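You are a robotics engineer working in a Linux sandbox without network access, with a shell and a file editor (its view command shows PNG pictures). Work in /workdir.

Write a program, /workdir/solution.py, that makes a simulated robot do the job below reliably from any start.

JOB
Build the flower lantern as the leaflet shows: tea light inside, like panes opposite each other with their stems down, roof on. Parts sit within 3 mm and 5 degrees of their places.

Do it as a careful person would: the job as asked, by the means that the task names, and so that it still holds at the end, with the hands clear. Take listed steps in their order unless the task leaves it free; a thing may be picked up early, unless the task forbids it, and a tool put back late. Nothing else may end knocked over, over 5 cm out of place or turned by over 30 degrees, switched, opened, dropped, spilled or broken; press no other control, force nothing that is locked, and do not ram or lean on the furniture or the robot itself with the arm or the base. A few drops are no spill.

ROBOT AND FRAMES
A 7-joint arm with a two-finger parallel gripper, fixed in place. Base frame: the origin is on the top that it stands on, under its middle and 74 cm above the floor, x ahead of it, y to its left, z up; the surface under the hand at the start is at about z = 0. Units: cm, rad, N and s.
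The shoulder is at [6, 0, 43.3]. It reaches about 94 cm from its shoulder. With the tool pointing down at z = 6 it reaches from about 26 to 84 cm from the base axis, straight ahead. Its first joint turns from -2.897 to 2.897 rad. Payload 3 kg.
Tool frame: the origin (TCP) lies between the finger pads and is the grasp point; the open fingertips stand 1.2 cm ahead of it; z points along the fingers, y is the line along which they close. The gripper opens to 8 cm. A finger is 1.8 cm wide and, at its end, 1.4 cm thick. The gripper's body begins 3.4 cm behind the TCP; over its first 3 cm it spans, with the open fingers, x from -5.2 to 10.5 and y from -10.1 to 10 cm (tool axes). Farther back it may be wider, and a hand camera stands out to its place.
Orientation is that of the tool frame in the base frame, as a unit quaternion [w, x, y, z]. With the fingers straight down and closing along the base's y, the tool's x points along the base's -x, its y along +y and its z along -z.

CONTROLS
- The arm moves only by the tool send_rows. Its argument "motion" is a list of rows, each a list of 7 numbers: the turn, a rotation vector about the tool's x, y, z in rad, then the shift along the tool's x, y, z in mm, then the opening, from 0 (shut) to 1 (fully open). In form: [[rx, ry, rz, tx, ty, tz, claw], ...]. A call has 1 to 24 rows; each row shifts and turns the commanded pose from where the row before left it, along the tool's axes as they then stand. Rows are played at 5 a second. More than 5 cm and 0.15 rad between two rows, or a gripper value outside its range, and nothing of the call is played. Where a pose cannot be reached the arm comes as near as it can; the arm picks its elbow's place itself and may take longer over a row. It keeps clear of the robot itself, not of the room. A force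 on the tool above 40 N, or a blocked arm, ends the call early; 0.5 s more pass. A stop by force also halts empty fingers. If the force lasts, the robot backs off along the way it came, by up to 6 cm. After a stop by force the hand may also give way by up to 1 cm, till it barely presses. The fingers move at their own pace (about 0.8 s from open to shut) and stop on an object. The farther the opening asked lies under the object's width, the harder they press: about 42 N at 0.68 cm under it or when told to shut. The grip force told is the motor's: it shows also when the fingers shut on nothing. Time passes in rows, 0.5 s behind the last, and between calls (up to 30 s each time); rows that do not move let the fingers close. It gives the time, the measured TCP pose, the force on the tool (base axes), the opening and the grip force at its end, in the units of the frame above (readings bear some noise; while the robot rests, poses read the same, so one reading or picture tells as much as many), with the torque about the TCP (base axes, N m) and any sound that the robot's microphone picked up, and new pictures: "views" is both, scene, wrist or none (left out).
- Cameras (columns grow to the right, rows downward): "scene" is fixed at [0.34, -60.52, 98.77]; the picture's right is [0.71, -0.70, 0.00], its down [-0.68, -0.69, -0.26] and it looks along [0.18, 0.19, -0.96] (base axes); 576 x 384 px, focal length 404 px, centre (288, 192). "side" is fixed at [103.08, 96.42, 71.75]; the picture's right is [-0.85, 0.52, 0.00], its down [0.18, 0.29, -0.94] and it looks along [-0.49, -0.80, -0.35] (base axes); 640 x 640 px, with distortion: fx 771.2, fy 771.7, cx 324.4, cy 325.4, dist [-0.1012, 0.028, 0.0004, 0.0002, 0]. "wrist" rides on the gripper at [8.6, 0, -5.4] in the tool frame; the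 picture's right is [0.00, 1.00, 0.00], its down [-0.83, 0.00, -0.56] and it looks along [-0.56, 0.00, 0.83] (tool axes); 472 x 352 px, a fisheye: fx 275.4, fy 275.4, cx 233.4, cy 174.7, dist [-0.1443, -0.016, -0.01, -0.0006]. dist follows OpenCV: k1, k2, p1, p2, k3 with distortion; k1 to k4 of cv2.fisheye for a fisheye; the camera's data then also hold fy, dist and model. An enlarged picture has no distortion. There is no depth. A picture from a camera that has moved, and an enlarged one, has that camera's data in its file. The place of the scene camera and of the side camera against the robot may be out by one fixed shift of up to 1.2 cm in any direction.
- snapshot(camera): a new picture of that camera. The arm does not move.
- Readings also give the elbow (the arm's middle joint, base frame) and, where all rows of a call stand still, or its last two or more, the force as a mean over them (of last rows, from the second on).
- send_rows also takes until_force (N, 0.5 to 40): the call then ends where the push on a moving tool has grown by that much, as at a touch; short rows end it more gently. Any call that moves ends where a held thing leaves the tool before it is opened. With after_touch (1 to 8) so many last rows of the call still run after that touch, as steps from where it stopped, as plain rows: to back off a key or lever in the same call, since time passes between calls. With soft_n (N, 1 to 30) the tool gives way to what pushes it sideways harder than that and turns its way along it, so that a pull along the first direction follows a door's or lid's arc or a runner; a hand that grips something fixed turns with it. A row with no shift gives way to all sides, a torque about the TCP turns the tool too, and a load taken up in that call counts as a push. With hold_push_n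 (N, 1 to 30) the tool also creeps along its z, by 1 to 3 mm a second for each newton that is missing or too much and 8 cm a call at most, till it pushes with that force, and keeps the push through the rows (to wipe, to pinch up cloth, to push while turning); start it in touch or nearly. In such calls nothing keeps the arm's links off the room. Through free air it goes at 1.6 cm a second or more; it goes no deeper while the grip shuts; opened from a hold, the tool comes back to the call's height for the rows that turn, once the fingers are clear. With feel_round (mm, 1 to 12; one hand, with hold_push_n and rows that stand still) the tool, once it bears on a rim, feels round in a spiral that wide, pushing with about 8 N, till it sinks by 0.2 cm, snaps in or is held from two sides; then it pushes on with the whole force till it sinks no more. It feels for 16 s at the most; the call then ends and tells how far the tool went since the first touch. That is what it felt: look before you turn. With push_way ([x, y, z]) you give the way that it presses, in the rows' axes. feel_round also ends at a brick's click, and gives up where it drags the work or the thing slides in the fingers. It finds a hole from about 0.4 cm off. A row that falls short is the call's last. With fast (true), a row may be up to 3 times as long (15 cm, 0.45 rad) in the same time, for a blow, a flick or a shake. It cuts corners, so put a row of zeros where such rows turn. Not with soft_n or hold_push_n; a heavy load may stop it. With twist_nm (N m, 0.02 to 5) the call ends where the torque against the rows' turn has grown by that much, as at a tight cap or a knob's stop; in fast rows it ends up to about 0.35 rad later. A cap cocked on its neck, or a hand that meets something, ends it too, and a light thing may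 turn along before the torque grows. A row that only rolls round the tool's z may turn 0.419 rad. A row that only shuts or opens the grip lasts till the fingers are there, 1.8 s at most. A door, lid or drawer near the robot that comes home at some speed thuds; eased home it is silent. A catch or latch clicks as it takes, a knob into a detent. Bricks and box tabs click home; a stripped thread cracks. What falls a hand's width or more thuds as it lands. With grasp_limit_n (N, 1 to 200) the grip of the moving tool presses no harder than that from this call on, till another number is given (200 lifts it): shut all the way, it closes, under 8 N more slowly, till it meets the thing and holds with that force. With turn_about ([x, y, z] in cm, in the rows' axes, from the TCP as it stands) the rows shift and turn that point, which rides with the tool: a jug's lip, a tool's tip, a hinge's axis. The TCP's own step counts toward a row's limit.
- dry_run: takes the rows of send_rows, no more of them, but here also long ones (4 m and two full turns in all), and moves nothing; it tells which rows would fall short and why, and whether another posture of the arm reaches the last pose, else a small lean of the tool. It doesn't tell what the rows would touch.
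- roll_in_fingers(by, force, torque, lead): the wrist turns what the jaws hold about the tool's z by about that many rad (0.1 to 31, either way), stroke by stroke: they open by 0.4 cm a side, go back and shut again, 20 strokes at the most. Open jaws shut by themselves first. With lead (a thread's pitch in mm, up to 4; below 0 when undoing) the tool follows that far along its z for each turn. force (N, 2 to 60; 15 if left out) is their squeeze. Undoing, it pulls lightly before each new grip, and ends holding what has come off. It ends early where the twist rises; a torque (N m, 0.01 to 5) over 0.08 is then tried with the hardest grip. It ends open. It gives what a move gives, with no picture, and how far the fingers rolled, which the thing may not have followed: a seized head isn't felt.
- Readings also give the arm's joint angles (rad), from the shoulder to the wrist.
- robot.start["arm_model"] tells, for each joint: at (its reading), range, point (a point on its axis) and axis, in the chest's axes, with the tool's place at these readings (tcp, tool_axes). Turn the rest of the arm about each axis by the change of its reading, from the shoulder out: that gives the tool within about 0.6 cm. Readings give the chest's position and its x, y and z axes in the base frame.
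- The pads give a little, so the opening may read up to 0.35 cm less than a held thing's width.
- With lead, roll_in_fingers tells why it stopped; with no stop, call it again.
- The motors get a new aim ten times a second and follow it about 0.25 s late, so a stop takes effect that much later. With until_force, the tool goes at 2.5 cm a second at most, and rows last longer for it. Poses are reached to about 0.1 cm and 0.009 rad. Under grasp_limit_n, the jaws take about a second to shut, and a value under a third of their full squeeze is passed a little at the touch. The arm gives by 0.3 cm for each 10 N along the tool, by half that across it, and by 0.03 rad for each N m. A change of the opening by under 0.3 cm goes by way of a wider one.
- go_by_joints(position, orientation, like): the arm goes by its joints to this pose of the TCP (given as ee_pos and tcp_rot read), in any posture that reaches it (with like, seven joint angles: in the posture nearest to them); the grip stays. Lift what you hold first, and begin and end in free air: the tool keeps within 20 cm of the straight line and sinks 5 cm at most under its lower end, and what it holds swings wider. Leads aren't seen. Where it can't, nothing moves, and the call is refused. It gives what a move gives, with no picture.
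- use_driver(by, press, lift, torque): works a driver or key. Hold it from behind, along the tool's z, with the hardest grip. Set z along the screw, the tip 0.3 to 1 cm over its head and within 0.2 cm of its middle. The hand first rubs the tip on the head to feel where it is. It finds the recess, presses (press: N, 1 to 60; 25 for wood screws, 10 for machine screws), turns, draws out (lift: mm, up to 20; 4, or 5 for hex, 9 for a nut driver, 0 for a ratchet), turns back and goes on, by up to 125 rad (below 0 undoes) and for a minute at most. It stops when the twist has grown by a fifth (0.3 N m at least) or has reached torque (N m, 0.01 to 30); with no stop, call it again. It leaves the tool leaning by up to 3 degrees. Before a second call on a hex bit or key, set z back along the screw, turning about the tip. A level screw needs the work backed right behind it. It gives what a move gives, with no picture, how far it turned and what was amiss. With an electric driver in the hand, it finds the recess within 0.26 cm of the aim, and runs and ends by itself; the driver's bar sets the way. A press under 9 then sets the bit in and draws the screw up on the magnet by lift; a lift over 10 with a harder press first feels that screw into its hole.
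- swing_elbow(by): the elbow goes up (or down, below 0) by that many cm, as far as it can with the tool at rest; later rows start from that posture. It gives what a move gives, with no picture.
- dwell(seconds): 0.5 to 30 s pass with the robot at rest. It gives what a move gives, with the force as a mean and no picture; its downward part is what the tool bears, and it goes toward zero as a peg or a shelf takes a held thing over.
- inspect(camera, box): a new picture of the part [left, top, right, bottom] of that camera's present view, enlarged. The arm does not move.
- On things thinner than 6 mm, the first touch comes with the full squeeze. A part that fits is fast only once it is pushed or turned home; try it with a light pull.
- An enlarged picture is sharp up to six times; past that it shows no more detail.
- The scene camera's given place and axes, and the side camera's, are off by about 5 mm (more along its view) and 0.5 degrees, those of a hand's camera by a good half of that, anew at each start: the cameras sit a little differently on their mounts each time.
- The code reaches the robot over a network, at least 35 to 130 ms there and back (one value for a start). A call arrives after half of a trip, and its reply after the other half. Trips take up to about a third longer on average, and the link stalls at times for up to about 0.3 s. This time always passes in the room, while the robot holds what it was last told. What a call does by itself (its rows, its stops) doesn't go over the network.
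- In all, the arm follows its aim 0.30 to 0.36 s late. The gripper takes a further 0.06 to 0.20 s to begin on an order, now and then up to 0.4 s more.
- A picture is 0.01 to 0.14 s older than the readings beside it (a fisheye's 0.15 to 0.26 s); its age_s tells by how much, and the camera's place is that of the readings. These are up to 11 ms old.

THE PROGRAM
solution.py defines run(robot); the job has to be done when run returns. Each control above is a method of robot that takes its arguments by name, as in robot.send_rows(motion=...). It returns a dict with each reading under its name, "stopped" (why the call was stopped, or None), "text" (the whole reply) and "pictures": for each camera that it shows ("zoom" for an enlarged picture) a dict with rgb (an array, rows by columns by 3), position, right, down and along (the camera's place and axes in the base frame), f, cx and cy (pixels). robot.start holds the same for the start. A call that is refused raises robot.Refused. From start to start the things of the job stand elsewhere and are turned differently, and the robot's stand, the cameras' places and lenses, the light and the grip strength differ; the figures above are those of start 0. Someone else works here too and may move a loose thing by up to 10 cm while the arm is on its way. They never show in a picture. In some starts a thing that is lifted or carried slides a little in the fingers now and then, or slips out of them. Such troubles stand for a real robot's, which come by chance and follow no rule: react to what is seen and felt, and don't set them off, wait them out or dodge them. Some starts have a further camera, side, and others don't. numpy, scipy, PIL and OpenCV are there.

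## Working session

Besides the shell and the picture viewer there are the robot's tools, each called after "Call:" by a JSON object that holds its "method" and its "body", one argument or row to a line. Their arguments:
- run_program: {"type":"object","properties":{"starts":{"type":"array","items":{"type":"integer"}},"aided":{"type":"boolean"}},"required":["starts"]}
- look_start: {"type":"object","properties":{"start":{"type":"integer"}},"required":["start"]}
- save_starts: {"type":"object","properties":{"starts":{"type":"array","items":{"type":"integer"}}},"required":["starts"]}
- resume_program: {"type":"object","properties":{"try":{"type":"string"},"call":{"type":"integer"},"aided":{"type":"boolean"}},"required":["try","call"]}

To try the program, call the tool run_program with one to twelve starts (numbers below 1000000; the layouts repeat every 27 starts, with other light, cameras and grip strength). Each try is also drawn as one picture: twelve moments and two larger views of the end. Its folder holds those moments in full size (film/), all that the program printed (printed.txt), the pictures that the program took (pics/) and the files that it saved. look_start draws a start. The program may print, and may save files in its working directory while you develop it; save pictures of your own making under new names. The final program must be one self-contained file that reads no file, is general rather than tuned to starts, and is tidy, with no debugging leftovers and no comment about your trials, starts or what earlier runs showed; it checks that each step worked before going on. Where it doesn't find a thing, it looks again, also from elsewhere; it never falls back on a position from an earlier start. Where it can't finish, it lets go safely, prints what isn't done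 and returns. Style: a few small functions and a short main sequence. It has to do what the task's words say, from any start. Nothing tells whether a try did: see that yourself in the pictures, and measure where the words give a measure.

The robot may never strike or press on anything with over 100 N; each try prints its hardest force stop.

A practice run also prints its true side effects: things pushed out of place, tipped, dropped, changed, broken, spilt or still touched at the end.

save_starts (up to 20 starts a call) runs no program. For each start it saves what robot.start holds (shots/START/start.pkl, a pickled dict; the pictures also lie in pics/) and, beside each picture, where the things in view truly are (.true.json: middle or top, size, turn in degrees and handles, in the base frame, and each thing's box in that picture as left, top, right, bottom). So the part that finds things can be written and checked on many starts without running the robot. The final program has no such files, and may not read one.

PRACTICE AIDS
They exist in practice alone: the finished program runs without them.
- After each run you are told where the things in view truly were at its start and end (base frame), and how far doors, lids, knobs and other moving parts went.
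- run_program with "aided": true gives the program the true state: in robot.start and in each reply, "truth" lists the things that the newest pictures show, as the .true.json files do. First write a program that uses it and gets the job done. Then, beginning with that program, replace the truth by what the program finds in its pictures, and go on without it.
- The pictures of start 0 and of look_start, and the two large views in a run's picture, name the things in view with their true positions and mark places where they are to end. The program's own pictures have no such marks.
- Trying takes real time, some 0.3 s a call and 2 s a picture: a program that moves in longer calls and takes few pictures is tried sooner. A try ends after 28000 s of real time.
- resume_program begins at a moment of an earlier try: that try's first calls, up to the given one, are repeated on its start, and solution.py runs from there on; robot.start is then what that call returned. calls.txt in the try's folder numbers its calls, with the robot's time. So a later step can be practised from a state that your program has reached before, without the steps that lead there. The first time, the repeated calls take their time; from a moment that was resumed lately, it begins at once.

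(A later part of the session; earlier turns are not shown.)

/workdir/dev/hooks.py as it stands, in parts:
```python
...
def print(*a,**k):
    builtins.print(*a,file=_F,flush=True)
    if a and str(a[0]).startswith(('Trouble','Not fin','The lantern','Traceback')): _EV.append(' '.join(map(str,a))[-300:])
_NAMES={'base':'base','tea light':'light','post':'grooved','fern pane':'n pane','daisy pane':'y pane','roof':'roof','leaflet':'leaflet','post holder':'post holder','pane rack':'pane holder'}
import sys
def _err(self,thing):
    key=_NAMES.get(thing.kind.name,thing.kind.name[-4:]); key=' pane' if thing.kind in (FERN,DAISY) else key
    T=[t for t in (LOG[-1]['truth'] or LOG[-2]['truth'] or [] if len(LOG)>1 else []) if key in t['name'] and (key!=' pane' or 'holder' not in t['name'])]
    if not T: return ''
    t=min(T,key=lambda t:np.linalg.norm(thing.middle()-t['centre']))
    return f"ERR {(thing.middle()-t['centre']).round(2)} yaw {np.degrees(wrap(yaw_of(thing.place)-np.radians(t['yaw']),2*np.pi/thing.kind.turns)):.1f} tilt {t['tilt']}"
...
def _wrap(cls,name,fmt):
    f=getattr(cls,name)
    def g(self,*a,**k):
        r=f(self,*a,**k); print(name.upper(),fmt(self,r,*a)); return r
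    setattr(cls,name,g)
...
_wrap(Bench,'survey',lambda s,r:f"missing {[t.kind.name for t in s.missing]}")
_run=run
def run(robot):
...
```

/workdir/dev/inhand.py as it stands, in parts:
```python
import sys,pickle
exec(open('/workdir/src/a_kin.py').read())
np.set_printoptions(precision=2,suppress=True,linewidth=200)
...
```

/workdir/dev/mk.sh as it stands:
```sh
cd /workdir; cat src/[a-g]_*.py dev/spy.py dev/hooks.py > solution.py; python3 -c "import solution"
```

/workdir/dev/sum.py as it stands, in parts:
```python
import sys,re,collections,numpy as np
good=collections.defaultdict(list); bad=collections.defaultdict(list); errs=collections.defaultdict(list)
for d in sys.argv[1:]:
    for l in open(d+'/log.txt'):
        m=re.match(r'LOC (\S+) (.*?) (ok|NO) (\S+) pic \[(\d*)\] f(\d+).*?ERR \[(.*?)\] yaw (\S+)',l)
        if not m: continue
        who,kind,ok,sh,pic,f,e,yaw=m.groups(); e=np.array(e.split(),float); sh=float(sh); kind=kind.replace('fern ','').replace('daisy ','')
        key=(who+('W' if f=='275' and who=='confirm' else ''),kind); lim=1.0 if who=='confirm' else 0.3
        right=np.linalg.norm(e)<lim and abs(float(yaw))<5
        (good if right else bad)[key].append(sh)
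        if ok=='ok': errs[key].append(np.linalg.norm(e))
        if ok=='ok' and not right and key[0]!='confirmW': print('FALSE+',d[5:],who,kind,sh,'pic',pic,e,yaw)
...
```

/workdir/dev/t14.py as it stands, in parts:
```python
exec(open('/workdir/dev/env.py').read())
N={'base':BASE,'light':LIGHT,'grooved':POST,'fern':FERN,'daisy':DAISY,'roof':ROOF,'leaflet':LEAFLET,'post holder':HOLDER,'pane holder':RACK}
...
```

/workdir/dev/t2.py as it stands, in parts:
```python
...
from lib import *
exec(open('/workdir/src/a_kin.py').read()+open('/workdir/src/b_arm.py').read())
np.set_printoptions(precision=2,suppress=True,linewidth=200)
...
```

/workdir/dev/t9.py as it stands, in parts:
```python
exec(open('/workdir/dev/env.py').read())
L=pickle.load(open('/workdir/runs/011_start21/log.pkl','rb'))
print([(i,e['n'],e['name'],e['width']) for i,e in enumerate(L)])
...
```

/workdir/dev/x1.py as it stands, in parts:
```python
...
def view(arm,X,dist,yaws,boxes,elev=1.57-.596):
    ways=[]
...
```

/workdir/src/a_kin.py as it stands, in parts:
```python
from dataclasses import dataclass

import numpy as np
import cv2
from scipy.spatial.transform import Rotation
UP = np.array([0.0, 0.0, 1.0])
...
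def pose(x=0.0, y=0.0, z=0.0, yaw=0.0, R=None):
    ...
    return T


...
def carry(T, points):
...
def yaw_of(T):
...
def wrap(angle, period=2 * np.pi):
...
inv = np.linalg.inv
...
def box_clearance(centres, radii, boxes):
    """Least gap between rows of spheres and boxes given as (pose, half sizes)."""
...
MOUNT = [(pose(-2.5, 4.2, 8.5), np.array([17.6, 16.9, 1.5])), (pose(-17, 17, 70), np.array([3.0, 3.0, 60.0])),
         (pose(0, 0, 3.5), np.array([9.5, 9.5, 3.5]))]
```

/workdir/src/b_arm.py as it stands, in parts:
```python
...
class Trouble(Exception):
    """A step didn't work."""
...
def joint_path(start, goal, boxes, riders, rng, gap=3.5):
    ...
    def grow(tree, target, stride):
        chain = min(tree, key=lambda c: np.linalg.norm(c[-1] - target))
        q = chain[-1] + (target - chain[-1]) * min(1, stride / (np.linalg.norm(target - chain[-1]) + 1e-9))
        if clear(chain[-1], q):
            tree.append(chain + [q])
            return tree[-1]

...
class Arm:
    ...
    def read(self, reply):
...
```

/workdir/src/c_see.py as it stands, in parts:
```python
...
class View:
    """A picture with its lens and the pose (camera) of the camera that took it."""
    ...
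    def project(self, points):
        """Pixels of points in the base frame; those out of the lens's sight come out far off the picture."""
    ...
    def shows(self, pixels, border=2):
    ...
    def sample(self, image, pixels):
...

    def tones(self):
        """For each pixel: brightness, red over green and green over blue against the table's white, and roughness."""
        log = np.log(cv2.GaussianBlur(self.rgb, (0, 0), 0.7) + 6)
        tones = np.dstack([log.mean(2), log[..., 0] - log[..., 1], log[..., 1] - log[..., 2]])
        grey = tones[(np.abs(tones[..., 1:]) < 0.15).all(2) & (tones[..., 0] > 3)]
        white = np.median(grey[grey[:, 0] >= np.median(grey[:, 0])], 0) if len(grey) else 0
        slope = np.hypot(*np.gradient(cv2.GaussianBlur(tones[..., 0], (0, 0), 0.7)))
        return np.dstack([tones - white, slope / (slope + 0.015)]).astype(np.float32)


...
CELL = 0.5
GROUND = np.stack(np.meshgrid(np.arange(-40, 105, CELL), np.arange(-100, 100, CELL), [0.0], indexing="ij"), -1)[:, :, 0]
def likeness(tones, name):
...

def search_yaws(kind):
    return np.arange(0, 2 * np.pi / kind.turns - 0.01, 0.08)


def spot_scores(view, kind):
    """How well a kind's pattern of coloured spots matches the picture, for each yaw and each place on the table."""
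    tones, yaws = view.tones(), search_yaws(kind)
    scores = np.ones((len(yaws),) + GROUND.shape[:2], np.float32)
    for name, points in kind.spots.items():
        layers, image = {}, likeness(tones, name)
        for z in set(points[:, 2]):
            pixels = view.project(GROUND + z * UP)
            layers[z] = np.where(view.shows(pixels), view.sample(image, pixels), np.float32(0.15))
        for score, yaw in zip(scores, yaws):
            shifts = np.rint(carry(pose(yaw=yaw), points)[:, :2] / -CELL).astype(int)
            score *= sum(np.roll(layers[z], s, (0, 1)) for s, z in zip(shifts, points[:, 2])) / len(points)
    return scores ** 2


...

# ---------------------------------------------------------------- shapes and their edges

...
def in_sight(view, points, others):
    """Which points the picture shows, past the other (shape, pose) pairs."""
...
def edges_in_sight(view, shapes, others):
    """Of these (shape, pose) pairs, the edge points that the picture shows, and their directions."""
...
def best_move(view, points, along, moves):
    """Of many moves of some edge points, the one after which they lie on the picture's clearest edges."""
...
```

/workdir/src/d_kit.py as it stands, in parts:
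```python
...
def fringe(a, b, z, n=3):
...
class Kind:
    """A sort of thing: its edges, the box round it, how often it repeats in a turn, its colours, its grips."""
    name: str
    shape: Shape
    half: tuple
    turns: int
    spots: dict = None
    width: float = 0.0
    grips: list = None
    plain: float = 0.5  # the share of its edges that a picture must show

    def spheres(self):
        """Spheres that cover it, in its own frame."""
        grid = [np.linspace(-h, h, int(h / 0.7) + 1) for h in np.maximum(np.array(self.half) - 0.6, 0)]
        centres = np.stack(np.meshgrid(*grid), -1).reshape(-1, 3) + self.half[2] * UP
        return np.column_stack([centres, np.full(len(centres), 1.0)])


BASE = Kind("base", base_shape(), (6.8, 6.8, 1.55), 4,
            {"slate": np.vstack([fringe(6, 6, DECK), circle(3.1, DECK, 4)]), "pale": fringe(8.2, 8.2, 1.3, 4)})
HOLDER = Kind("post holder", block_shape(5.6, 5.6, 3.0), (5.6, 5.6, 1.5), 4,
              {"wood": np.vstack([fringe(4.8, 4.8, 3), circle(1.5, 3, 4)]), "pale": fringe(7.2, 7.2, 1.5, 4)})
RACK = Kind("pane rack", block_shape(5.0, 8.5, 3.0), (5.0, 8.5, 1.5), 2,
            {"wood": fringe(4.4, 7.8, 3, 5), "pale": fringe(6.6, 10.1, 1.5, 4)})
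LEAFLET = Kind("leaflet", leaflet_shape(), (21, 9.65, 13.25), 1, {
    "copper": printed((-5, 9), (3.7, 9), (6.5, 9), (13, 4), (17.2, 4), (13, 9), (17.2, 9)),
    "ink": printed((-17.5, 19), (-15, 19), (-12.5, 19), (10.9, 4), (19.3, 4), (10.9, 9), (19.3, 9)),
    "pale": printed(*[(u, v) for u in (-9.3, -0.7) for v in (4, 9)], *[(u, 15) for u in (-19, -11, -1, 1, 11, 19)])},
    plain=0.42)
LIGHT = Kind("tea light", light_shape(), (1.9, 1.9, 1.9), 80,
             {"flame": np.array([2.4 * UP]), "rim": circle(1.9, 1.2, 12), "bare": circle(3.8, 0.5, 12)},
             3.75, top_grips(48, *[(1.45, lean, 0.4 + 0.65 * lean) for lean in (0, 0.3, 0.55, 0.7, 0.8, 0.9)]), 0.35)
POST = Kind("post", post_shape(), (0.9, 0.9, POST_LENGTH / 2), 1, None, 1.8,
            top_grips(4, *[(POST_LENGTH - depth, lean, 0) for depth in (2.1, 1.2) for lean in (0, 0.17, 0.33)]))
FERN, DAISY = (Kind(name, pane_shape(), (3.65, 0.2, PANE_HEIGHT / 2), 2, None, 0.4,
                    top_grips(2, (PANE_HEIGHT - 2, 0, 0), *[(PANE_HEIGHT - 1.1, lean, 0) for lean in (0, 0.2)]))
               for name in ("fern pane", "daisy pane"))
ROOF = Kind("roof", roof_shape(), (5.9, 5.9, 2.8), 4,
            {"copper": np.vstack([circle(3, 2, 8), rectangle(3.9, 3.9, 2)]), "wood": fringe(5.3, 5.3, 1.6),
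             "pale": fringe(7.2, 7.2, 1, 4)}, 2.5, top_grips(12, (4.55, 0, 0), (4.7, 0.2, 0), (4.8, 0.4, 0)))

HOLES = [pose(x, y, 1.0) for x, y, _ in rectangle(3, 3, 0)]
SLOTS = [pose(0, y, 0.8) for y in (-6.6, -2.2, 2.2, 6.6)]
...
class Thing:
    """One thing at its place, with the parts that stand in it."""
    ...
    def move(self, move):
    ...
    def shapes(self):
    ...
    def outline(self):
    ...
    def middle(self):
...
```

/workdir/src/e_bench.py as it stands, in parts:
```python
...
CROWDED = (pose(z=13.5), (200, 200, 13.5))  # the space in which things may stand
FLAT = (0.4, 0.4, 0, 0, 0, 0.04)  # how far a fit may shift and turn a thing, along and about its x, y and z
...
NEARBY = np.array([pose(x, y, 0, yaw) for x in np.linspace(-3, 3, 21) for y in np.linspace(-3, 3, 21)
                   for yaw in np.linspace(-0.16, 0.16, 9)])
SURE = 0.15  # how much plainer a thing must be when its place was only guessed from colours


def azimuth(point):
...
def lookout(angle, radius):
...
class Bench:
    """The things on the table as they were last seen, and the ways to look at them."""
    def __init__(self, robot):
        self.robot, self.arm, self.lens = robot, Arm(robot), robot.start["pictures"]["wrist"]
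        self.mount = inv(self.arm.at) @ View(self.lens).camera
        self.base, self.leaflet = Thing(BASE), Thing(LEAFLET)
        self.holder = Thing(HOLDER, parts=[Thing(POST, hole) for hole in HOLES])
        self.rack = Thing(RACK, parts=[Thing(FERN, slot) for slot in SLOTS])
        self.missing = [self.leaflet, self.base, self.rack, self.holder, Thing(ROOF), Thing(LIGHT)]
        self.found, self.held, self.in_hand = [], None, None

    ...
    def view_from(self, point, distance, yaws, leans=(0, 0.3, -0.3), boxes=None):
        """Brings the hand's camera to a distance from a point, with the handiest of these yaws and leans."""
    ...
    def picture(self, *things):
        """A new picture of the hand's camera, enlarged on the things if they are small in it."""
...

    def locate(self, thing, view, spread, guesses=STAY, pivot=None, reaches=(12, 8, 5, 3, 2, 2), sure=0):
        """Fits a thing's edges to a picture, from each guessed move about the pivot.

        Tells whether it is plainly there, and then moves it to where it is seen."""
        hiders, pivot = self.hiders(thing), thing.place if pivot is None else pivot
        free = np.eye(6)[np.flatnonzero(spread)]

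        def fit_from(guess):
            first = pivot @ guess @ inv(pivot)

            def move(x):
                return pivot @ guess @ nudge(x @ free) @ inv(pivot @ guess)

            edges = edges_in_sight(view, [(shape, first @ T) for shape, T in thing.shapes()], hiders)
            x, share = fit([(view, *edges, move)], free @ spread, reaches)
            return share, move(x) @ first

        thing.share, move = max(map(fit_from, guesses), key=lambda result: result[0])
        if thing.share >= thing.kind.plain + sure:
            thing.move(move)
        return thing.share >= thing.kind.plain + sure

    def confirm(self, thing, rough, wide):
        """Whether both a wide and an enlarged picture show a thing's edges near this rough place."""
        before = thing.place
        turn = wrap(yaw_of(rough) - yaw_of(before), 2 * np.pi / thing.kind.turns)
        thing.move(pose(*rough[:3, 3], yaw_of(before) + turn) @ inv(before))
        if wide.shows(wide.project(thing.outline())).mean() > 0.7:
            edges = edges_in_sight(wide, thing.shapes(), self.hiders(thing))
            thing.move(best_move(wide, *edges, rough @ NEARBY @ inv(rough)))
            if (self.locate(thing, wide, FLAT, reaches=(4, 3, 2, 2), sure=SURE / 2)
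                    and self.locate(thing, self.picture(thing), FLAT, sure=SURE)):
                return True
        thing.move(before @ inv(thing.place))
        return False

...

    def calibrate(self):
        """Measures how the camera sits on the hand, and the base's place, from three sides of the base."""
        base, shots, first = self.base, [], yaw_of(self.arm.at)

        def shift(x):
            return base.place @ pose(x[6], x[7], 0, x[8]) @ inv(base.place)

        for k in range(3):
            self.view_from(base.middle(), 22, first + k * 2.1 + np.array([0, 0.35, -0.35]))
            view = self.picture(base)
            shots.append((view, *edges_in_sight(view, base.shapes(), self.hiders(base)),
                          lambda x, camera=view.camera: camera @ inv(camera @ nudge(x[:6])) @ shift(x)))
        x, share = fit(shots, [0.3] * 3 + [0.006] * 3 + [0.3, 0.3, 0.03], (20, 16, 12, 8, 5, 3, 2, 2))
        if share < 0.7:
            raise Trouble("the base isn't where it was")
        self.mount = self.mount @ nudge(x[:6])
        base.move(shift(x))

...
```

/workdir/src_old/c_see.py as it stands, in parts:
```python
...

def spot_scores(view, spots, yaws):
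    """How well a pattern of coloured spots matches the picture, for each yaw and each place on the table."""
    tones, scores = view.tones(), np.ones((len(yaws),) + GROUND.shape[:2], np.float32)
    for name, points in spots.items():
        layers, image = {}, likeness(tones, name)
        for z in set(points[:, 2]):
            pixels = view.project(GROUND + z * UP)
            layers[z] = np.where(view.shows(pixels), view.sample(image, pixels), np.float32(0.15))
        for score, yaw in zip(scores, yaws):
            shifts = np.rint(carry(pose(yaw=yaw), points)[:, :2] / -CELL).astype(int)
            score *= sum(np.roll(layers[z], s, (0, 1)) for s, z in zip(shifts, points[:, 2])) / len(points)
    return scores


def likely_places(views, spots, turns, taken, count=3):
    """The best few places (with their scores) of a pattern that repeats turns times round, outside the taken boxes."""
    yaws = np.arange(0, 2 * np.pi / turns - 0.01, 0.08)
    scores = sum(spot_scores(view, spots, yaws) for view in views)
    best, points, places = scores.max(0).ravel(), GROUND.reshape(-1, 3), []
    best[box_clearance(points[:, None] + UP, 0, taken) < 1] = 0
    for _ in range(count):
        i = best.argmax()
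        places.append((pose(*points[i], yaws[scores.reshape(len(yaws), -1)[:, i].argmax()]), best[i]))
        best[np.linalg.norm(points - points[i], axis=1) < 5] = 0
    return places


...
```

```bash
cd /workdir && python3 - <<'EOF'
p='src/e_bench.py'; s=open(p).read()
old=s[s.index('    def confirm('):s.index('    def calibrate(')]
new='''    def colour_match(self, thing, view):
        """How well the picture shows a thing's colours where it is thought to be (0 to 1)."""
        hiders, match = thing.shapes() + self.hiders(thing), []
        for name, points in thing.kind.spots.items():
            points = carry(thing.place, points)
            points = points[in_sight(view, points, hiders)]
            match += [likeness(view.sample(view.tones, view.project(points)), name).mean()] if len(points) else []
        return min(match, default=0)

    def confirm(self, thing, rough, wide):
        """Whether a wide and an enlarged picture show a thing's colours and edges near this rough place."""
        before = thing.place
        turn = wrap(yaw_of(rough) - yaw_of(before), 2 * np.pi / thing.kind.turns)
        thing.move(pose(*rough[:3, 3], yaw_of(before) + turn) @ inv(before))
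        if wide.shows(wide.project(thing.outline())).mean() > 0.6:
            edges = edges_in_sight(wide, thing.shapes(), self.hiders(thing))
            thing.move(best_move(wide, *edges, rough @ NEARBY @ inv(rough)))
            if (self.locate(thing, wide, FLAT, reaches=(4, 3, 2, 2)) and self.colour_match(thing, wide) > 0.2
                    and self.locate(thing, self.picture(thing), FLAT)):
                return True
        thing.move(before @ inv(thing.place))
        return False

    def survey(self):
        """Finds the things anew from high above, and looks from further places while some are missing."""
        known, boxes = list(self.found), self.boxes() or [CROWDED]
        self.found = [t for t in known if t is self.leaflet]
        self.missing = [t for t in known if t is not self.leaflet] + self.missing
        lookouts = [lookout(self.bearing + turn + self.arm.rng.uniform(-0.1, 0.1), radius) for turn, radius in TOUR]
        for spot in (p for p in lookouts if abs(azimuth(p)) < 2.1):
            self.view_from(spot, 50, azimuth(spot) + np.arange(-2, 3) * 0.6, (0.6,), boxes)
            wide, boxes = self.picture(), [CROWDED]
            for thing in list(self.missing):
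                last_place = [thing.place] * (thing in known)
                if any(self.confirm(thing, place, wide)
                       for place in chain(last_place, likely_places(wide, thing.kind, self.boxes() + MOUNT[2:]))):
                    self.missing.remove(thing)
                    self.found.append(thing)
            if not self.missing:
                break
        if self.base in self.missing:
            raise Trouble("the base isn't to be seen")
        self.bearing = azimuth(np.mean([t.middle() for t in self.found], 0))

'''
s=s.replace(old,new)
s=s.replace('''SURE = 0.15  # how much plainer a thing must be when its place was only guessed from colours
''','''TOUR = [(0, 42), (0, 60), (0.55, 52), (-0.55, 52), (0.9, 36), (-0.9, 36), (1.2, 55), (-1.2, 55), (0.25, 34), (-0.25, 34),
        (1.8, 42), (-1.8, 42)]  # where to look from: bearing and distance from the shoulder
''')
s=s.replace(", sure=0):","):").replace('''        if thing.share >= thing.kind.plain + sure:
            thing.move(move)
        return thing.share >= thing.kind.plain + sure''','''        if thing.share >= thing.kind.plain:
            thing.move(move)
        return thing.share >= thing.kind.plain''')
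s=s.replace("self.found, self.held, self.in_hand = [], None, None","self.found, self.held, self.in_hand, self.bearing = [], None, None, azimuth(self.arm.at[:, 3])")
s=s.replace("view.tones()","view.tones")
open(p,'w').write(s)
p='src/c_see.py'; s=open(p).read()
old=s[s.index('def search_yaws('):s.index('# ---------------------------------------------------------------- shapes and their')]
new='''def spot_scores(view, spots, yaws):
    """How well a pattern of coloured spots matches the picture, for each yaw and each place on the table."""
    scores = np.ones((len(yaws),) + GROUND.shape[:2], np.float32)
    for name, points in spots.items():
        layers, image = {}, likeness(view.tones, name)
        for z in set(points[:, 2]):
            pixels = view.project(GROUND + z * UP)
            layers[z] = np.where(view.shows(pixels), view.sample(image, pixels), np.float32(0.15))
        for score, yaw in zip(scores, yaws):
            shifts = np.rint(carry(pose(yaw=yaw), points)[:, :2] / -CELL).astype(int)
            score *= sum(np.roll(layers[z], s, (0, 1)) for s, z in zip(shifts, points[:, 2])) / len(points)
    return scores.reshape(len(yaws), -1)


def likely_places(view, kind, taken, count=4):
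    """The poses on the table, outside the boxes that are taken, at which a kind's colours match the picture best."""
    yaws, points = np.arange(0, 2 * np.pi / kind.turns - 0.01, 0.1), GROUND.reshape(-1, 3)
    scores = spot_scores(view, kind.spots, yaws)
    best = scores.max(0) * (box_clearance(points[:, None] + UP, 0, taken) > 0.7 * min(kind.half[:2]))
    for _ in range(count):
        i = best.argmax()
        yield pose(*points[i], yaws[scores[:, i].argmax()])
        best[np.linalg.norm(points - points[i], axis=1) < 5] = 0


'''
s=s.replace(old,new).replace("    def tones(self):","    @cached_property\n    def tones(self):")
open(p,'w').write(s)
p='src/a_kin.py'; s=open(p).read()
s=s.replace("from dataclasses import dataclass\n","from dataclasses import dataclass\nfrom functools import cached_property\nfrom itertools import chain\n")
open(p,'w').write(s)
p='src/b_arm.py'; s=open(p).read()
s=s.replace("chain = min(tree","branch = min(tree").replace("chain[-1]","branch[-1]").replace("tree.append(chain +","tree.append(branch +")
open(p,'w').write(s)
p='src/d_kit.py'; s=open(p).read()
s=s.replace('''    plain=0.42)''','''    plain=0.44)''')
open(p,'w').write(s)
p='dev/hooks.py'; s=open(p).read()
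s=s.replace("_run=run","_wrap(Bench,'colour_match',lambda s,r,t,v:f'{t.kind.name} {r:.2f} {t.share:.2f} {_err(s,t)}')\n_run=run")
open(p,'w').write(s)
EOF
cat > dev/off.py <<'EOF'
"""offline: colour candidates + edge/colour scores on the wide survey pictures of runs"""
exec(open('/workdir/dev/env.py').read()); exec(open('/workdir/src/e_bench.py').read())
import collections,time
N={'base':BASE,'light':LIGHT,'roof':ROOF,'leaflet':LEAFLET,'post holder':HOLDER,'pane holder':RACK}
class A: width=8.0; at=pose(z=200)
res=collections.defaultdict(list)
for d in sys.argv[1:]:
    L=pickle.load(open(d+'/log.pkl','rb')); first=[]
    tr={}
    for e in L:
        if e['width']<7.9: break
        first.append(e)
        for t in e['truth'] or []:
            for n,k in N.items():
                if n in t['name']: tr[k]=t
    for i,e in enumerate(first):
        if e['name']!='wrist' or e['ee'][2]<36: continue
        b=Bench.__new__(Bench); b.arm=A; b.found=[]; b.held=None; v=View(e['pic'])
        for k in N.values():
            for r,rough in enumerate(likely_places(v,k,MOUNT[2:])):
                t=Thing(k,parts={HOLDER:[Thing(POST,h) for h in HOLES],RACK:[Thing(FERN,h) for h in SLOTS]}.get(k,[])); t.move(rough)
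                if v.shows(v.project(t.outline())).mean()<=0.6: continue
                t.move(best_move(v,*edges_in_sight(v,t.shapes(),[]),rough@NEARBY@inv(rough)))
                b.locate(t,v,FLAT,reaches=(4,3,2,2)); c=b.colour_match(t,v)
                err=np.linalg.norm(t.middle()-tr[k]['centre']) if k in tr else 99
                res[k.name,err<1.2].append((round(t.share,2),round(float(c),2),r,d[-7:].split('t')[-1],i,round(err,1)))
for (k,ok),v in sorted(res.items()):
    v.sort(key=lambda x:x[0]*(1 if ok else -1))
    print(k,'RIGHT' if ok else 'wrong',len(v),' '.join(f'{a:.2f}/{c:.2f}(r{r},{d}:{i}'+(')' if ok else f',{e})') for a,c,r,d,i,e in v[:7]))
    if ok: print('    low colour',sorted(x[1] for x in v)[:6])
EOF
sed -i 's/^def colour_match/&/' dev/off.py; time python3 dev/off.py runs/013_*
```

```text
base wrong 69 0.64/0.62(r0,4:15,1.9) 0.60/0.27(r1,5:23,57.9) 0.54/0.75(r1,5:25,2.3) 0.54/0.64(r2,5:25,1.7) 0.52/0.63(r3,5:0,1.7) 0.41/0.61(r2,0:0,2.4) 0.41/0.66(r1,4:7,4.1)
base RIGHT 19 0.28/0.41(r3,5:12) 0.40/0.44(r3,4:15) 0.53/0.41(r0,5:5) 0.57/0.47(r0,5:12) 0.58/0.48(r0,5:10) 0.84/0.85(r0,0:7) 0.84/0.41(r0,5:17)
    low colour [0.41, 0.41, 0.41, 0.44, 0.47, 0.48]
leaflet wrong 74 0.53/0.07(r3,0:9,10.3) 0.44/0.05(r3,4:0,26.7) 0.44/0.04(r3,4:27,48.7) 0.43/0.04(r1,5:23,47.0) 0.39/0.14(r3,4:17,39.9) 0.39/0.03(r1,4:20,24.4) 0.39/0.03(r3,5:17,29.9)
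leaflet RIGHT 9 0.48/0.29(r0,0:0) 0.60/0.18(r0,0:7) 0.64/0.28(r0,0:9) 0.69/0.29(r0,4:13) 0.69/0.06(r0,4:24) 0.71/0.10(r0,4:17) 0.76/0.14(r2,5:10)
    low colour [0.06, 0.1, 0.14, 0.15, 0.18, 0.28]
pane rack wrong 79 0.59/0.26(r3,4:15,74.1) 0.57/0.14(r3,5:10,101.7) 0.57/0.13(r3,5:12,101.7) 0.56/0.59(r0,5:21,43.1) 0.54/0.63(r2,4:24,44.6) 0.54/0.08(r0,5:0,89.8) 0.54/0.28(r1,5:10,87.3)
pane rack RIGHT 8 0.63/0.70(r1,5:14) 0.70/0.70(r2,0:7) 0.72/0.68(r0,4:17) 0.74/0.66(r0,5:17) 0.76/0.75(r0,0:9) 0.81/0.67(r0,4:11) 0.81/0.64(r1,5:25)
    low colour [0.64, 0.66, 0.67, 0.68, 0.68, 0.7]
post holder wrong 72 0.59/0.14(r2,5:10,57.1) 0.56/0.40(r0,4:17,1.5) 0.55/0.39(r2,4:24,43.7) 0.55/0.26(r1,5:25,41.5) 0.53/0.00(r0,5:12,45.3) 0.50/0.18(r2,5:5,48.9) 0.50/0.54(r1,5:23,43.6)
post holder RIGHT 16 0.51/0.59(r0,0:9) 0.57/0.41(r0,5:21) 0.61/0.34(r1,5:12) 0.62/0.39(r0,4:29) 0.62/0.63(r0,5:0) 0.62/0.34(r1,5:10) 0.63/0.55(r0,5:25)
    low colour [0.34, 0.34, 0.39, 0.41, 0.5, 0.54]
roof wrong 68 0.62/0.40(r3,4:17,1.4) 0.59/0.49(r2,4:24,1.2) 0.56/0.40(r1,4:0,1.9) 0.55/0.44(r1,4:11,2.2) 0.55/0.11(r1,4:17,3.5) 0.53/0.34(r1,4:15,1.3) 0.51/0.19(r3,4:13,40.7)
roof RIGHT 19 0.50/0.36(r2,5:5) 0.57/0.21(r0,5:17) 0.60/0.23(r0,5:14) 0.68/0.44(r0,0:0) 0.68/0.57(r0,5:23) 0.73/0.41(r0,4:24) 0.75/0.53(r0,4:17)
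    low colour [0.21, 0.23, 0.36, 0.41, 0.44, 0.49]
tea light wrong 75 0.78/0.00(r3,5:10,65.2) 0.78/0.00(r3,5:12,65.2) 0.74/0.20(r1,0:7,46.1) 0.74/0.34(r0,4:7,1.4) 0.73/0.00(r2,5:0,65.5) 0.72/0.01(r1,4:20,113.5) 0.67/0.15(r3,5:25,11.4)
tea light RIGHT 13 0.73/0.39(r0,0:9) 0.73/0.32(r0,5:25) 0.76/0.41(r0,5:0) 0.77/0.35(r0,5:21) 0.78/0.42(r0,4:0) 0.79/0.37(r0,4:24) 0.81/0.41(r0,4:17)
    low colour [0.32, 0.35, 0.37, 0.38, 0.39, 0.39]
real	0m59.267s
user	0m56.253s
sys	0m5.131s
```

```bash
cd /workdir && python3 - <<'EOF'
p='src/d_kit.py'; s=open(p).read()
s=s.replace('''    plain: float = 0.5  # the share of its edges that a picture must show
''','''    plain: float = 0.5  # the share of its edges that a picture must show
    vivid: float = 0.25  # and how well its colours must match when it is searched for
''')
s=s.replace('''"pale": fringe(8.2, 8.2, 1.3, 4)})''','''"pale": fringe(8.2, 8.2, 1.3, 4)}, plain=0.58)''')
s=s.replace('''"pale": fringe(7.2, 7.2, 1.5, 4)})''','''"pale": fringe(7.2, 7.2, 1.5, 4)}, plain=0.53)''')
s=s.replace('''"pale": fringe(6.6, 10.1, 1.5, 4)})''','''"pale": fringe(6.6, 10.1, 1.5, 4)}, plain=0.57, vivid=0.4)''')
s=s.replace("    plain=0.44)","    plain=0.5, vivid=0.04)")
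s=s.replace("for lean in (0, 0.3, 0.55, 0.7, 0.8, 0.9)]), 0.35)","for lean in (0, 0.3, 0.55, 0.7, 0.8, 0.9)]), plain=0.45)")
s=s.replace("(4.7, 0.2, 0), (4.8, 0.4, 0)))","(4.7, 0.2, 0), (4.8, 0.4, 0)), plain=0.6, vivid=0.2)")
open(p,'w').write(s)
p='src/e_bench.py'; s=open(p).read()
s=s.replace("self.colour_match(thing, wide) > 0.2\n","self.colour_match(thing, wide) > thing.kind.vivid\n")
open(p,'w').write(s)
EOF
grep -n "plain" src/d_kit.py | cut -c1-150; sh dev/mk.sh
```

```text
90:    plain: float = 0.5  # the share of its edges that a picture must show
101:            {"slate": np.vstack([fringe(6, 6, DECK), circle(3.1, DECK, 4)]), "pale": fringe(8.2, 8.2, 1.3, 4)}, plain=0.58)
103:              {"wood": np.vstack([fringe(4.8, 4.8, 3), circle(1.5, 3, 4)]), "pale": fringe(7.2, 7.2, 1.5, 4)}, plain=0.53)
105:            {"wood": fringe(4.4, 7.8, 3, 5), "pale": fringe(6.6, 10.1, 1.5, 4)}, plain=0.57, vivid=0.4)
110:    plain=0.5, vivid=0.04)
113:             3.75, top_grips(48, *[(1.45, lean, 0.4 + 0.65 * lean) for lean in (0, 0.3, 0.55, 0.7, 0.8, 0.9)]), plain=0.45)
121:             "pale": fringe(7.2, 7.2, 1, 4)}, 2.5, top_grips(12, (4.55, 0, 0), (4.7, 0.2, 0), (4.8, 0.4, 0)), plain=0.6, vivid=0.2)
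```

Call:
{"method": "run_program", "body": {
  "starts": [4,10,13,14,21,24],
  "aided": true
}}

```text
start 4: the program ran to its end; ended at 488 s after 325 calls; force stops 0; side effects: none; picture: runs/014_start4/film.png
truly, at the start (base frame, cm): slate lantern base middle [42.6, -29.6, 1.6], turned -67.0 degrees; battery tea light middle [83.3, -34.6, 1.9], turned -19.0 degrees; grooved post middle [21.9, -22.1, 7.2], turned -6.0 degrees; grooved post middle [22.6, -16.2, 7.2], turned 84.0 degrees; grooved post middle [27.9, -22.8, 7.2], turned 84.0 degrees; grooved post middle [28.5, -16.8, 7.2], turned 174.0 degrees; fern pane middle [66.1, -23.8, 6.1], turned -8.0 degrees; daisy pane middle [66.7, -19.4, 6.1], turned -8.0 degrees; fern pane middle [67.3, -15.0, 6.1], turned -8.0 degrees; daisy pane middle [68.0, -10.7, 6.1], turned -8.0 degrees; lantern roof middle [9.4, -24.3, 2.8], turned 4.0 degrees; post holder middle [25.2, -19.5, 1.5], turned -6.0 degrees
truly, at the end (base frame, cm): slate lantern base middle [42.6, -29.6, 1.6], turned -67.0 degrees; battery tea light middle [42.5, -29.7, 4.5], turned 64.0 degrees; grooved post middle [44.8, -24.1, 7.1], turned -157.0 degrees; grooved post middle [40.3, -35.1, 7.1], turned 23.0 degrees; grooved post middle [48.0, -31.9, 7.1], turned 113.0 degrees; grooved post middle [37.1, -27.3, 7.1], turned -66.0 degrees; fern pane middle [44.2, -33.5, 7.9], turned -157.0 degrees; daisy pane middle [46.4, -28.0, 7.9], turned -67.0 degrees; fern pane middle [40.9, -25.7, 7.9], turned 23.0 degrees; daisy pane middle [38.7, -31.3, 7.9], turned -68.0 degrees; lantern roof middle [42.5, -29.6, 15.1], turned -67.0 degrees; post holder middle [25.2, -19.5, 1.5], turned -6.0 degrees; pane holder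 middle [67.0, -17.2, 1.5], turned -8.0 degrees; lantern leaflet middle [39.6, 9.6, 13.3], turned 9.0 degrees
Trouble: the tea light isn't where it was
The lantern is built.

start 10: the program ran to its end; ended at 502 s after 349 calls; force stops 0; side effects: none; picture: runs/014_start10/film.png
truly, at the start (base frame, cm): slate lantern base middle [9.8, -28.1, 1.6], turned 4.0 degrees; battery tea light middle [27.9, -27.6, 1.9], turned 74.0 degrees; grooved post middle [24.2, -8.5, 7.2], turned -86.0 degrees; grooved post middle [30.1, -8.1, 7.2], turned 4.0 degrees; grooved post middle [24.6, -14.5, 7.2], turned 4.0 degrees; grooved post middle [30.6, -14.1, 7.2], turned 94.0 degrees; fern pane middle [20.1, -42.6, 6.1], turned -123.0 degrees; daisy pane middle [23.8, -45.0, 6.1], turned -123.0 degrees; fern pane middle [27.5, -47.4, 6.1], turned -123.0 degrees; daisy pane middle [31.1, -49.8, 6.1], turned -123.0 degrees; lantern roof middle [26.3, 11.6, 2.8], turned -70.0 degrees; pane holder middle [25.6, -46.2, 1.5], turned -123.0 degrees
truly, at the end (base frame, cm): slate lantern base middle [9.8, -28.1, 1.6], turned 4.0 degrees; battery tea light middle [9.8, -28.1, 4.5], turned 95.0 degrees; grooved post middle [14.3, -32.0, 7.1], turned 94.0 degrees; grooved post middle [13.7, -23.6, 7.1], turned -175.0 degrees; grooved post middle [5.3, -24.1, 7.1], turned -85.0 degrees; grooved post middle [5.9, -32.5, 7.1], turned 3.0 degrees; fern pane middle [9.5, -23.8, 7.9], turned 4.0 degrees; daisy pane middle [5.6, -28.3, 7.9], turned -86.0 degrees; fern pane middle [10.0, -32.2, 7.9], turned -176.0 degrees; daisy pane middle [14.0, -27.8, 7.9], turned -86.0 degrees; lantern roof middle [9.8, -28.1, 15.1], turned -85.0 degrees; pane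 holder middle [25.6, -46.2, 1.5], turned -123.0 degrees; post holder middle [27.4, -11.3, 1.5], turned -86.0 degrees
Trouble: the arm was stopped on its way
The lantern is built.

start 13: the program ran to its end; ended at 525 s after 341 calls; force stops 0; side effects: none; picture: runs/014_start13/film.png
truly, at the start (base frame, cm): slate lantern base middle [32.7, 12.8, 1.6], turned -176.0 degrees; battery tea light middle [47.4, 8.7, 1.9], turned -35.0 degrees; grooved post middle [25.5, -9.5, 7.2], turned 49.0 degrees; grooved post middle [20.9, -5.6, 7.2], turned 139.0 degrees; grooved post middle [29.4, -4.9, 7.2], turned 139.0 degrees; grooved post middle [24.8, -1.0, 7.2], turned -131.0 degrees; fern pane middle [56.2, 23.8, 6.1], turned 61.0 degrees; daisy pane middle [52.4, 25.9, 6.1], turned 61.0 degrees; fern pane middle [48.5, 28.0, 6.1], turned 61.0 degrees; daisy pane middle [44.7, 30.2, 6.1], turned 61.0 degrees; lantern roof middle [15.2, -18.8, 2.8], turned 31.0 degrees; post holder middle [25.1, -5.3, 1.5], turned 49.0 degrees
truly, at the end (base frame, cm): slate lantern base middle [32.7, 12.8, 1.6], turned -176.0 degrees; battery tea light middle [32.7, 12.7, 4.5], turned -76.0 degrees; grooved post middle [37.2, 8.9, 7.1], turned 95.0 degrees; grooved post middle [36.6, 17.3, 7.1], turned -176.0 degrees; grooved post middle [28.2, 16.6, 7.1], turned -85.0 degrees; grooved post middle [28.8, 8.2, 7.1], turned 4.0 degrees; fern pane middle [33.0, 8.5, 7.9], turned 5.0 degrees; daisy pane middle [36.9, 13.1, 7.9], turned -86.0 degrees; fern pane middle [32.5, 16.9, 7.9], turned -175.0 degrees; daisy pane middle [28.6, 12.4, 7.9], turned -86.0 degrees; lantern roof middle [32.7, 12.7, 15.1], turned 4.0 degrees; lantern leaflet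 middle [23.8, 34.0, 13.3], turned 57.0 degrees; post holder middle [25.1, -5.3, 1.5], turned 49.0 degrees; pane holder middle [50.5, 27.0, 1.5], turned 61.0 degrees
Trouble: the base isn't where it was
Trouble: the roof isn't where it was
The lantern is built.

start 14: the program ran to its end; ended at 578 s after 398 calls; force stops 0; side effects: none; picture: runs/014_start14/film.png
truly, at the start (base frame, cm): slate lantern base middle [23.5, -44.2, 1.6], turned -17.0 degrees; battery tea light middle [20.9, -80.6, 1.9], turned 48.0 degrees; grooved post middle [14.4, -22.4, 7.2], turned -102.0 degrees; grooved post middle [20.3, -23.6, 7.2], turned -12.0 degrees; grooved post middle [13.2, -28.3, 7.2], turned -12.0 degrees; grooved post middle [19.1, -29.5, 7.2], turned 78.0 degrees; fern pane middle [7.1, -62.6, 6.1], turned -94.0 degrees; daisy pane middle [11.5, -62.9, 6.1], turned -94.0 degrees; fern pane middle [15.9, -63.2, 6.1], turned -94.0 degrees; daisy pane middle [20.2, -63.5, 6.1], turned -94.0 degrees; lantern roof middle [24.8, -10.8, 2.8], turned -81.0 degrees; pane holder middle [13.7, -63.1, 1.5], turned -94.0 degrees; post holder middle [16.7, -25.9, 1.5], turned -102.0 degrees; lantern leaflet middle [53.6, -46.0, 13.3], turned -98.0 degrees
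truly, at the end (base frame, cm): slate lantern base middle [23.5, -44.2, 1.6], turned -17.0 degrees; battery tea light middle [23.5, -44.3, 4.5], turned 135.0 degrees; grooved post middle [20.8, -39.0, 7.1], turned -107.0 degrees; grooved post middle [18.3, -47.0, 7.1], turned -17.0 degrees; grooved post middle [28.8, -41.4, 7.1], turned 163.0 degrees; grooved post middle [26.3, -49.4, 7.1], turned 73.0 degrees; fern pane middle [24.7, -40.2, 7.9], turned -17.0 degrees; daisy pane middle [19.6, -43.0, 7.9], turned -107.0 degrees; fern pane middle [22.3, -48.2, 7.9], turned -17.0 degrees; daisy pane middle [27.5, -45.4, 7.9], turned -107.0 degrees; lantern roof middle [23.5, -44.2, 15.1], turned -17.0 degrees; post holder middle [16.7, -25.9, 1.5], turned -102.0 degrees; pane holder middle [13.7, -63.1, 1.5], turned -94.0 degrees; lantern leaflet middle [53.6, -46.0, 13.3], turned -98.0 degrees
Trouble: the tea light isn't where it was
Trouble: the tea light isn't where it was
Trouble: the tea light isn't where it was
Trouble: the tea light isn't where it was
The lantern is built.

start 21: the program ran to its end; ended at 505 s after 329 calls; force stops 0; side effects: none; picture: runs/014_start21/film.png
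truly, at the start (base frame, cm): slate lantern base middle [43.8, -15.2, 1.6], turned 69.0 degrees; battery tea light middle [61.5, -34.3, 1.9], turned 151.0 degrees; grooved post middle [18.6, -16.1, 7.2], turned 6.0 degrees; grooved post middle [18.0, -10.1, 7.2], turned 96.0 degrees; grooved post middle [24.6, -15.5, 7.2], turned 96.0 degrees; grooved post middle [24.0, -9.5, 7.2], turned -174.0 degrees; fern pane middle [62.7, -26.8, 6.1], turned -5.0 degrees; daisy pane middle [63.1, -22.4, 6.1], turned -5.0 degrees; fern pane middle [63.5, -18.0, 6.1], turned -5.0 degrees; daisy pane middle [63.9, -13.6, 6.1], turned -5.0 degrees; lantern roof middle [8.9, -29.1, 2.8], turned 28.0 degrees; post holder middle [21.3, -12.8, 1.5], turned 6.0 degrees
truly, at the end (base frame, cm): slate lantern base middle [43.8, -15.2, 1.6], turned 69.0 degrees; battery tea light middle [43.7, -15.2, 4.5], turned -179.0 degrees; grooved post middle [49.3, -12.8, 7.1], turned 159.0 degrees; grooved post middle [41.4, -9.7, 7.1], turned -111.0 degrees; grooved post middle [46.1, -20.6, 7.1], turned 69.0 degrees; grooved post middle [38.3, -17.6, 7.1], turned -22.0 degrees; fern pane middle [42.2, -19.1, 7.9], turned -21.0 degrees; daisy pane middle [47.7, -16.6, 7.9], turned 68.0 degrees; fern pane middle [45.4, -11.2, 7.9], turned -21.0 degrees; daisy pane middle [39.9, -13.6, 7.9], turned 70.0 degrees; lantern roof middle [43.8, -15.2, 15.1], turned -21.0 degrees; lantern leaflet middle [44.2, 11.8, 13.3], turned -10.0 degrees; pane holder middle [63.3, -20.2, 1.5], turned -5.0 degrees; post holder middle [21.3, -12.8, 1.5], turned 6.0 degrees
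Trouble: the roof isn't where it was
The lantern is built.

start 24: the program ran to its end; ended at 433 s after 290 calls; force stops 0; side effects: none; picture: runs/014_start24/film.png
truly, at the start (base frame, cm): slate lantern base middle [40.5, -16.0, 1.6], turned -131.0 degrees; battery tea light middle [52.2, -28.4, 1.9], turned 4.0 degrees; grooved post middle [28.7, 1.0, 7.2], turned -35.0 degrees; grooved post middle [32.1, 5.9, 7.2], turned 55.0 degrees; grooved post middle [33.6, -2.5, 7.2], turned 55.0 degrees; grooved post middle [37.0, 2.4, 7.2], turned 145.0 degrees; fern pane middle [57.9, -35.8, 6.1], turned -49.0 degrees; daisy pane middle [61.3, -33.0, 6.1], turned -49.0 degrees; fern pane middle [64.6, -30.1, 6.1], turned -49.0 degrees; daisy pane middle [67.9, -27.2, 6.1], turned -49.0 degrees; lantern roof middle [26.3, 20.0, 2.8], turned -42.0 degrees; pane holder middle [62.9, -31.5, 1.5], turned -49.0 degrees; lantern leaflet middle [67.0, 0.7, 13.3], turned -48.0 degrees; post holder middle [32.9, 1.7, 1.5], turned -35.0 degrees
truly, at the end (base frame, cm): slate lantern base middle [40.5, -16.0, 1.6], turned -131.0 degrees; battery tea light middle [40.5, -16.1, 4.5], turned -10.0 degrees; grooved post middle [40.1, -10.1, 7.1], turned -131.0 degrees; grooved post middle [40.9, -21.9, 7.1], turned 49.0 degrees; grooved post middle [34.6, -16.4, 7.1], turned -41.0 degrees; grooved post middle [46.5, -15.6, 7.1], turned 139.0 degrees; fern pane middle [43.3, -12.8, 7.9], turned -41.0 degrees; daisy pane middle [37.4, -13.3, 7.9], turned -131.0 degrees; fern pane middle [37.8, -19.2, 7.9], turned -41.0 degrees; daisy pane middle [43.7, -18.7, 7.9], turned -131.0 degrees; lantern roof middle [40.6, -15.9, 15.1], turned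 -41.0 degrees; post holder middle [32.9, 1.7, 1.5], turned -35.0 degrees; lantern leaflet middle [67.0, 0.7, 13.3], turned -48.0 degrees; pane holder middle [62.9, -31.5, 1.5], turned -49.0 degrees
The lantern is built.
```

```bash
cd /workdir && python3 dev/sum.py runs/014_* | cut -c1-140; for d in runs/014_*; do echo "== $d"; grep -B2 "^Trouble" $d/log.txt | grep -v "^Trouble\|^--" | cut -c1-260; done
```

```text
miss 014_start10 confirm pane rack 0.56 pic 2 f 652
FALSE+ 014_start10 see_held pane 0.76 pic 50 [-0.04 -0.08  0.34] 0.0
FALSE+ 014_start13 confirm base 0.79 pic 5 [38.25 -7.52 -0.05] -15.6
FALSE+ 014_start13 confirm roof 0.98 pic 16 [ 0.15 -1.11  0.  ] 9.4
FALSE+ 014_start14 take_stock post 0.85 pic 12 [-0.12 -0.05 -0.05] -89.4
FALSE+ 014_start14 take_stock post 0.83 pic 30 [-0.12 -0.06 -0.05] -89.2
miss 014_start14 see_held post 0.47 pic 61 f 432
miss 014_start14 see_held post 0.47 pic 61 f 432
miss 014_start21 see_held tea light 0.31 pic 18 f 702
miss 014_start21 see_held tea light 0.31 pic 18 f 702
FALSE+ 014_start21 see_held pane 0.73 pic 60 [-0.08 -0.06  0.31] -1.5
FALSE+ 014_start21 see_held pane 0.78 pic 61 [ 0.07 -0.11  0.32] -1.5
miss 014_start21 pick roof 0.58 pic 64 f 352
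FALSE+ 014_start24 see_held pane 0.82 pic 44 [-0.04 -0.06  0.35] -0.2
miss 014_start4 see_held pane 0.45 pic 57 f 391
miss 014_start4 see_held pane 0.48 pic 57 f 391
miss 014_start4 see_held pane 0.4 pic 58 f 391
miss 014_start4 see_held pane 0.4 pic 58 f 391
FALSE+ 014_start4 see_held pane 0.62 pic 67 [-0.1   0.07  0.4 ] 1.1
confirm base good 14 [0.62 0.77 0.81] 0.875 | bad 1 [0.79] | maxerr 38.98
confirm leaflet good 6 [0.7  0.71 0.73] 0.735 | bad 1 [0.45] | maxerr 0.61
confirm pane rack good 7 [0.56 0.6  0.66] 0.73 | bad 1 [0.39] | maxerr 0.41
confirm post holder good 12 [0.58 0.59 0.6 ] 0.83 | bad 0 [] | maxerr 0.55
confirm roof good 14 [0.68 0.69 0.7 ] 0.78 | bad 1 [0.98] | maxerr 1.12
confirm tea light good 12 [0.63 0.78 0.78] 0.81 | bad 0 [] | maxerr 0.81
confirmW base good 12 [0.72 0.72 0.79] 0.9299999999999999 | bad 6 [0.61 0.31 0.27] | maxerr 38.93
confirmW leaflet good 5 [0.71 0.72 0.72] 0.72 | bad 2 [0.3 0.2] | maxerr 0.41
confirmW pane rack good 7 [0.74 0.76 0.77] 0.77 | bad 4 [0.59 0.54 0.52] | maxerr 90.27
confirmW post holder good 11 [0.65 0.68 0.68] 0.75 | bad 3 [0.52 0.27 0.21] | maxerr 0.64
confirmW roof good 14 [0.79 0.8  0.81] 0.91 | bad 13 [0.98 0.52 0.5 ] | maxerr 1.09
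confirmW tea light good 11 [0.74 0.79 0.79] 0.82 | bad 1 [0.84] | maxerr 1.04
pick pane good 24 [0.69 0.7  0.73] 0.75 | bad 0 [] | maxerr 0.24
pick post good 24 [0.67 0.67 0.68] 0.815 | bad 0 [] | maxerr 0.19
pick roof good 8 [0.58 0.63 0.71] 0.76 | bad 1 [0.47] | maxerr 0.12
pick tea light good 6 [0.48 0.48 0.52] 0.535 | bad 5 [0.33 0.31 0.28] | maxerr 0.14
put base good 63 [0.78 0.78 0.79] 0.88 | bad 0 [] | maxerr 0.13
seated pane good 24 [0.7  0.78 0.79] 0.905 | bad 0 [] | maxerr 0.25
seated post good 24 [0.64 0.66 0.71] 0.855 | bad 0 [] | maxerr 0.17
seated roof good 6 [0.76 0.77 0.78] 0.8049999999999999 | bad 0 [] | maxerr 0.17
seated tea light good 6 [0.53 0.68 0.72] 0.72 | bad 0 [] | maxerr 0.18
see_held pane good 45 [0.4  0.4  0.45] 0.81 | bad 5 [0.82 0.78 0.76] | maxerr 0.42
see_held post good 52 [0.47 0.47 0.51] 0.87 | bad 0 [] | maxerr 0.26
see_held roof good 13 [0.68 0.7  0.74] 0.8 | bad 0 [] | maxerr 0.23
see_held tea light good 13 [0.31 0.31 0.45] 0.62 | bad 0 [] | maxerr 0.15
take_stock pane good 44 [0.72 0.74 0.74] 0.82 | bad 0 [] | maxerr 0.16
take_stock pane rack good 11 [0.7  0.77 0.77] 0.79 | bad 0 [] | maxerr 0.11
take_stock post good 42 [0.8  0.84 0.84] 0.9 | bad 2 [0.85 0.83] | maxerr 0.17
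take_stock post holder good 11 [0.69 0.71 0.74] 0.85 | bad 0 [] | maxerr 0.11
== runs/014_start10
   311 go_b 450.9 [32.87, 1.25, 26.25] F [-0.2 -0.4  0. ] T [0.02, -0.03, -0.03] w 0.01 15.4 q [ 1.27 -0.22 -0.96  2.72  2.52 -0.51  0.9 ] dq 0.00  {'heard': 'thud'}
   312 go_b 451.8 [32.88, 1.24, 26.26] F [ 0.5  0.6 -0.7] T [0.02, -0.01, 0.03] w 0.01 15.1 q [ 1.27 -0.22 -0.96  2.72  2.52 -0.51  0.9 ] dq 0.96 the held thing left the tool; the commanded pose is now the  
== runs/014_start13
   35 go_b 48.4 [69.08, 5.28, 15.6] F [ 0.7 -0.6 -0.5] T [0.01, 0.0, -0.02] w 7.99 0.0 q [ 0.08  0.66  0.01  1.87 -0.01  0.61  0.18] dq 0.01  
   36 dwel 49.5 [69.09, 5.29, 15.61] F [-0.4  0.2 -0. ] T [0.02, -0.03, 0.01] w 7.99 0.1  
   303 send 473.6 [15.33, -19.86, 9.12] F [-0.  -0.1 -0.1] T [0.02, 0.01, 0.0] w 4.17 0.1  
LOC pick roof NO 0.47 pic [70] f152 [ 15.3 -19.9   2.8] d [-0.  0.  0.] [0. 0. 0.] ERR [ 0.15 -1.11  0.  ] yaw 9.4 tilt 0
== runs/014_start14
   39 send 53.8 [21.1, -80.13, 6.41] F [-0.  -0.1  0.1] T [0.01, 0.03, -0.02] w 5.41 0.0  
LOC pick tea light NO 0.27 pic [14] f976 [ 21.1 -80.3   1.9] d [0. 0. 0.] [ 0.  0. -0.] ERR [ 0.2  0.3 -0. ] yaw 1.3 tilt 0
   61 send 80.1 [21.44, -80.05, 6.49] F [-0.2  0.  -0.3] T [-0.03, -0.03, 0.0] w 5.41 0.1  
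LOC pick tea light NO 0.33 pic [23] f978 [ 21.2 -80.4   1.9] d [0. 0. 0.] [0. 0. 0.] ERR [ 0.3   0.19 -0.  ] yaw 1.5 tilt 0
   84 send 107.5 [21.1, -80.21, 6.46] F [ 0.  -0.1  0.1] T [0.01, -0.01, 0.04] w 5.41 0.0  
LOC pick tea light NO 0.28 pic [32] f986 [ 21.1 -80.4   1.9] d [-0.  0.  0.] [ 0.  0. -0.] ERR [ 0.22  0.24 -0.  ] yaw 1.7 tilt 0
   107 send 135.2 [21.27, -80.17, 6.45] F [-0.2  0.1 -0.1] T [-0.02, -0.02, -0.01] w 5.41 0.0  
LOC pick tea light NO 0.19 pic [41] f976 [ 21.3 -80.4   1.9] d [-0.  0.  0.] [ 0.  0. -0.] ERR [ 0.4   0.23 -0.  ] yaw 1.5 tilt 0
== runs/014_start21
   290 send 451.9 [8.95, -29.28, 8.95] F [ 0.2 -0.1  0.1] T [0.01, 0.0, 0.0] w 4.16 0.1  
LOC pick roof NO 0.58 pic [64] f352 [  8.9 -29.3   2.8] d [0. 0. 0.] [0. 0. 0.] ERR [ 0.03 -0.21 -0.  ] yaw -0.1 tilt 0
== runs/014_start24
== runs/014_start4
   42 send 56.1 [82.12, -34.8, 6.51] F [-0.1 -0.2  0. ] T [0.01, -0.01, 0.01] w 5.38 0.0  
LOC pick tea light NO 0.31 pic [15] f1008 [ 82.5 -34.8   1.9] d [0. 0. 0.] [ 0.  0. -0.] ERR [-0.78 -0.22  0.  ] yaw 1.2 tilt 0
```

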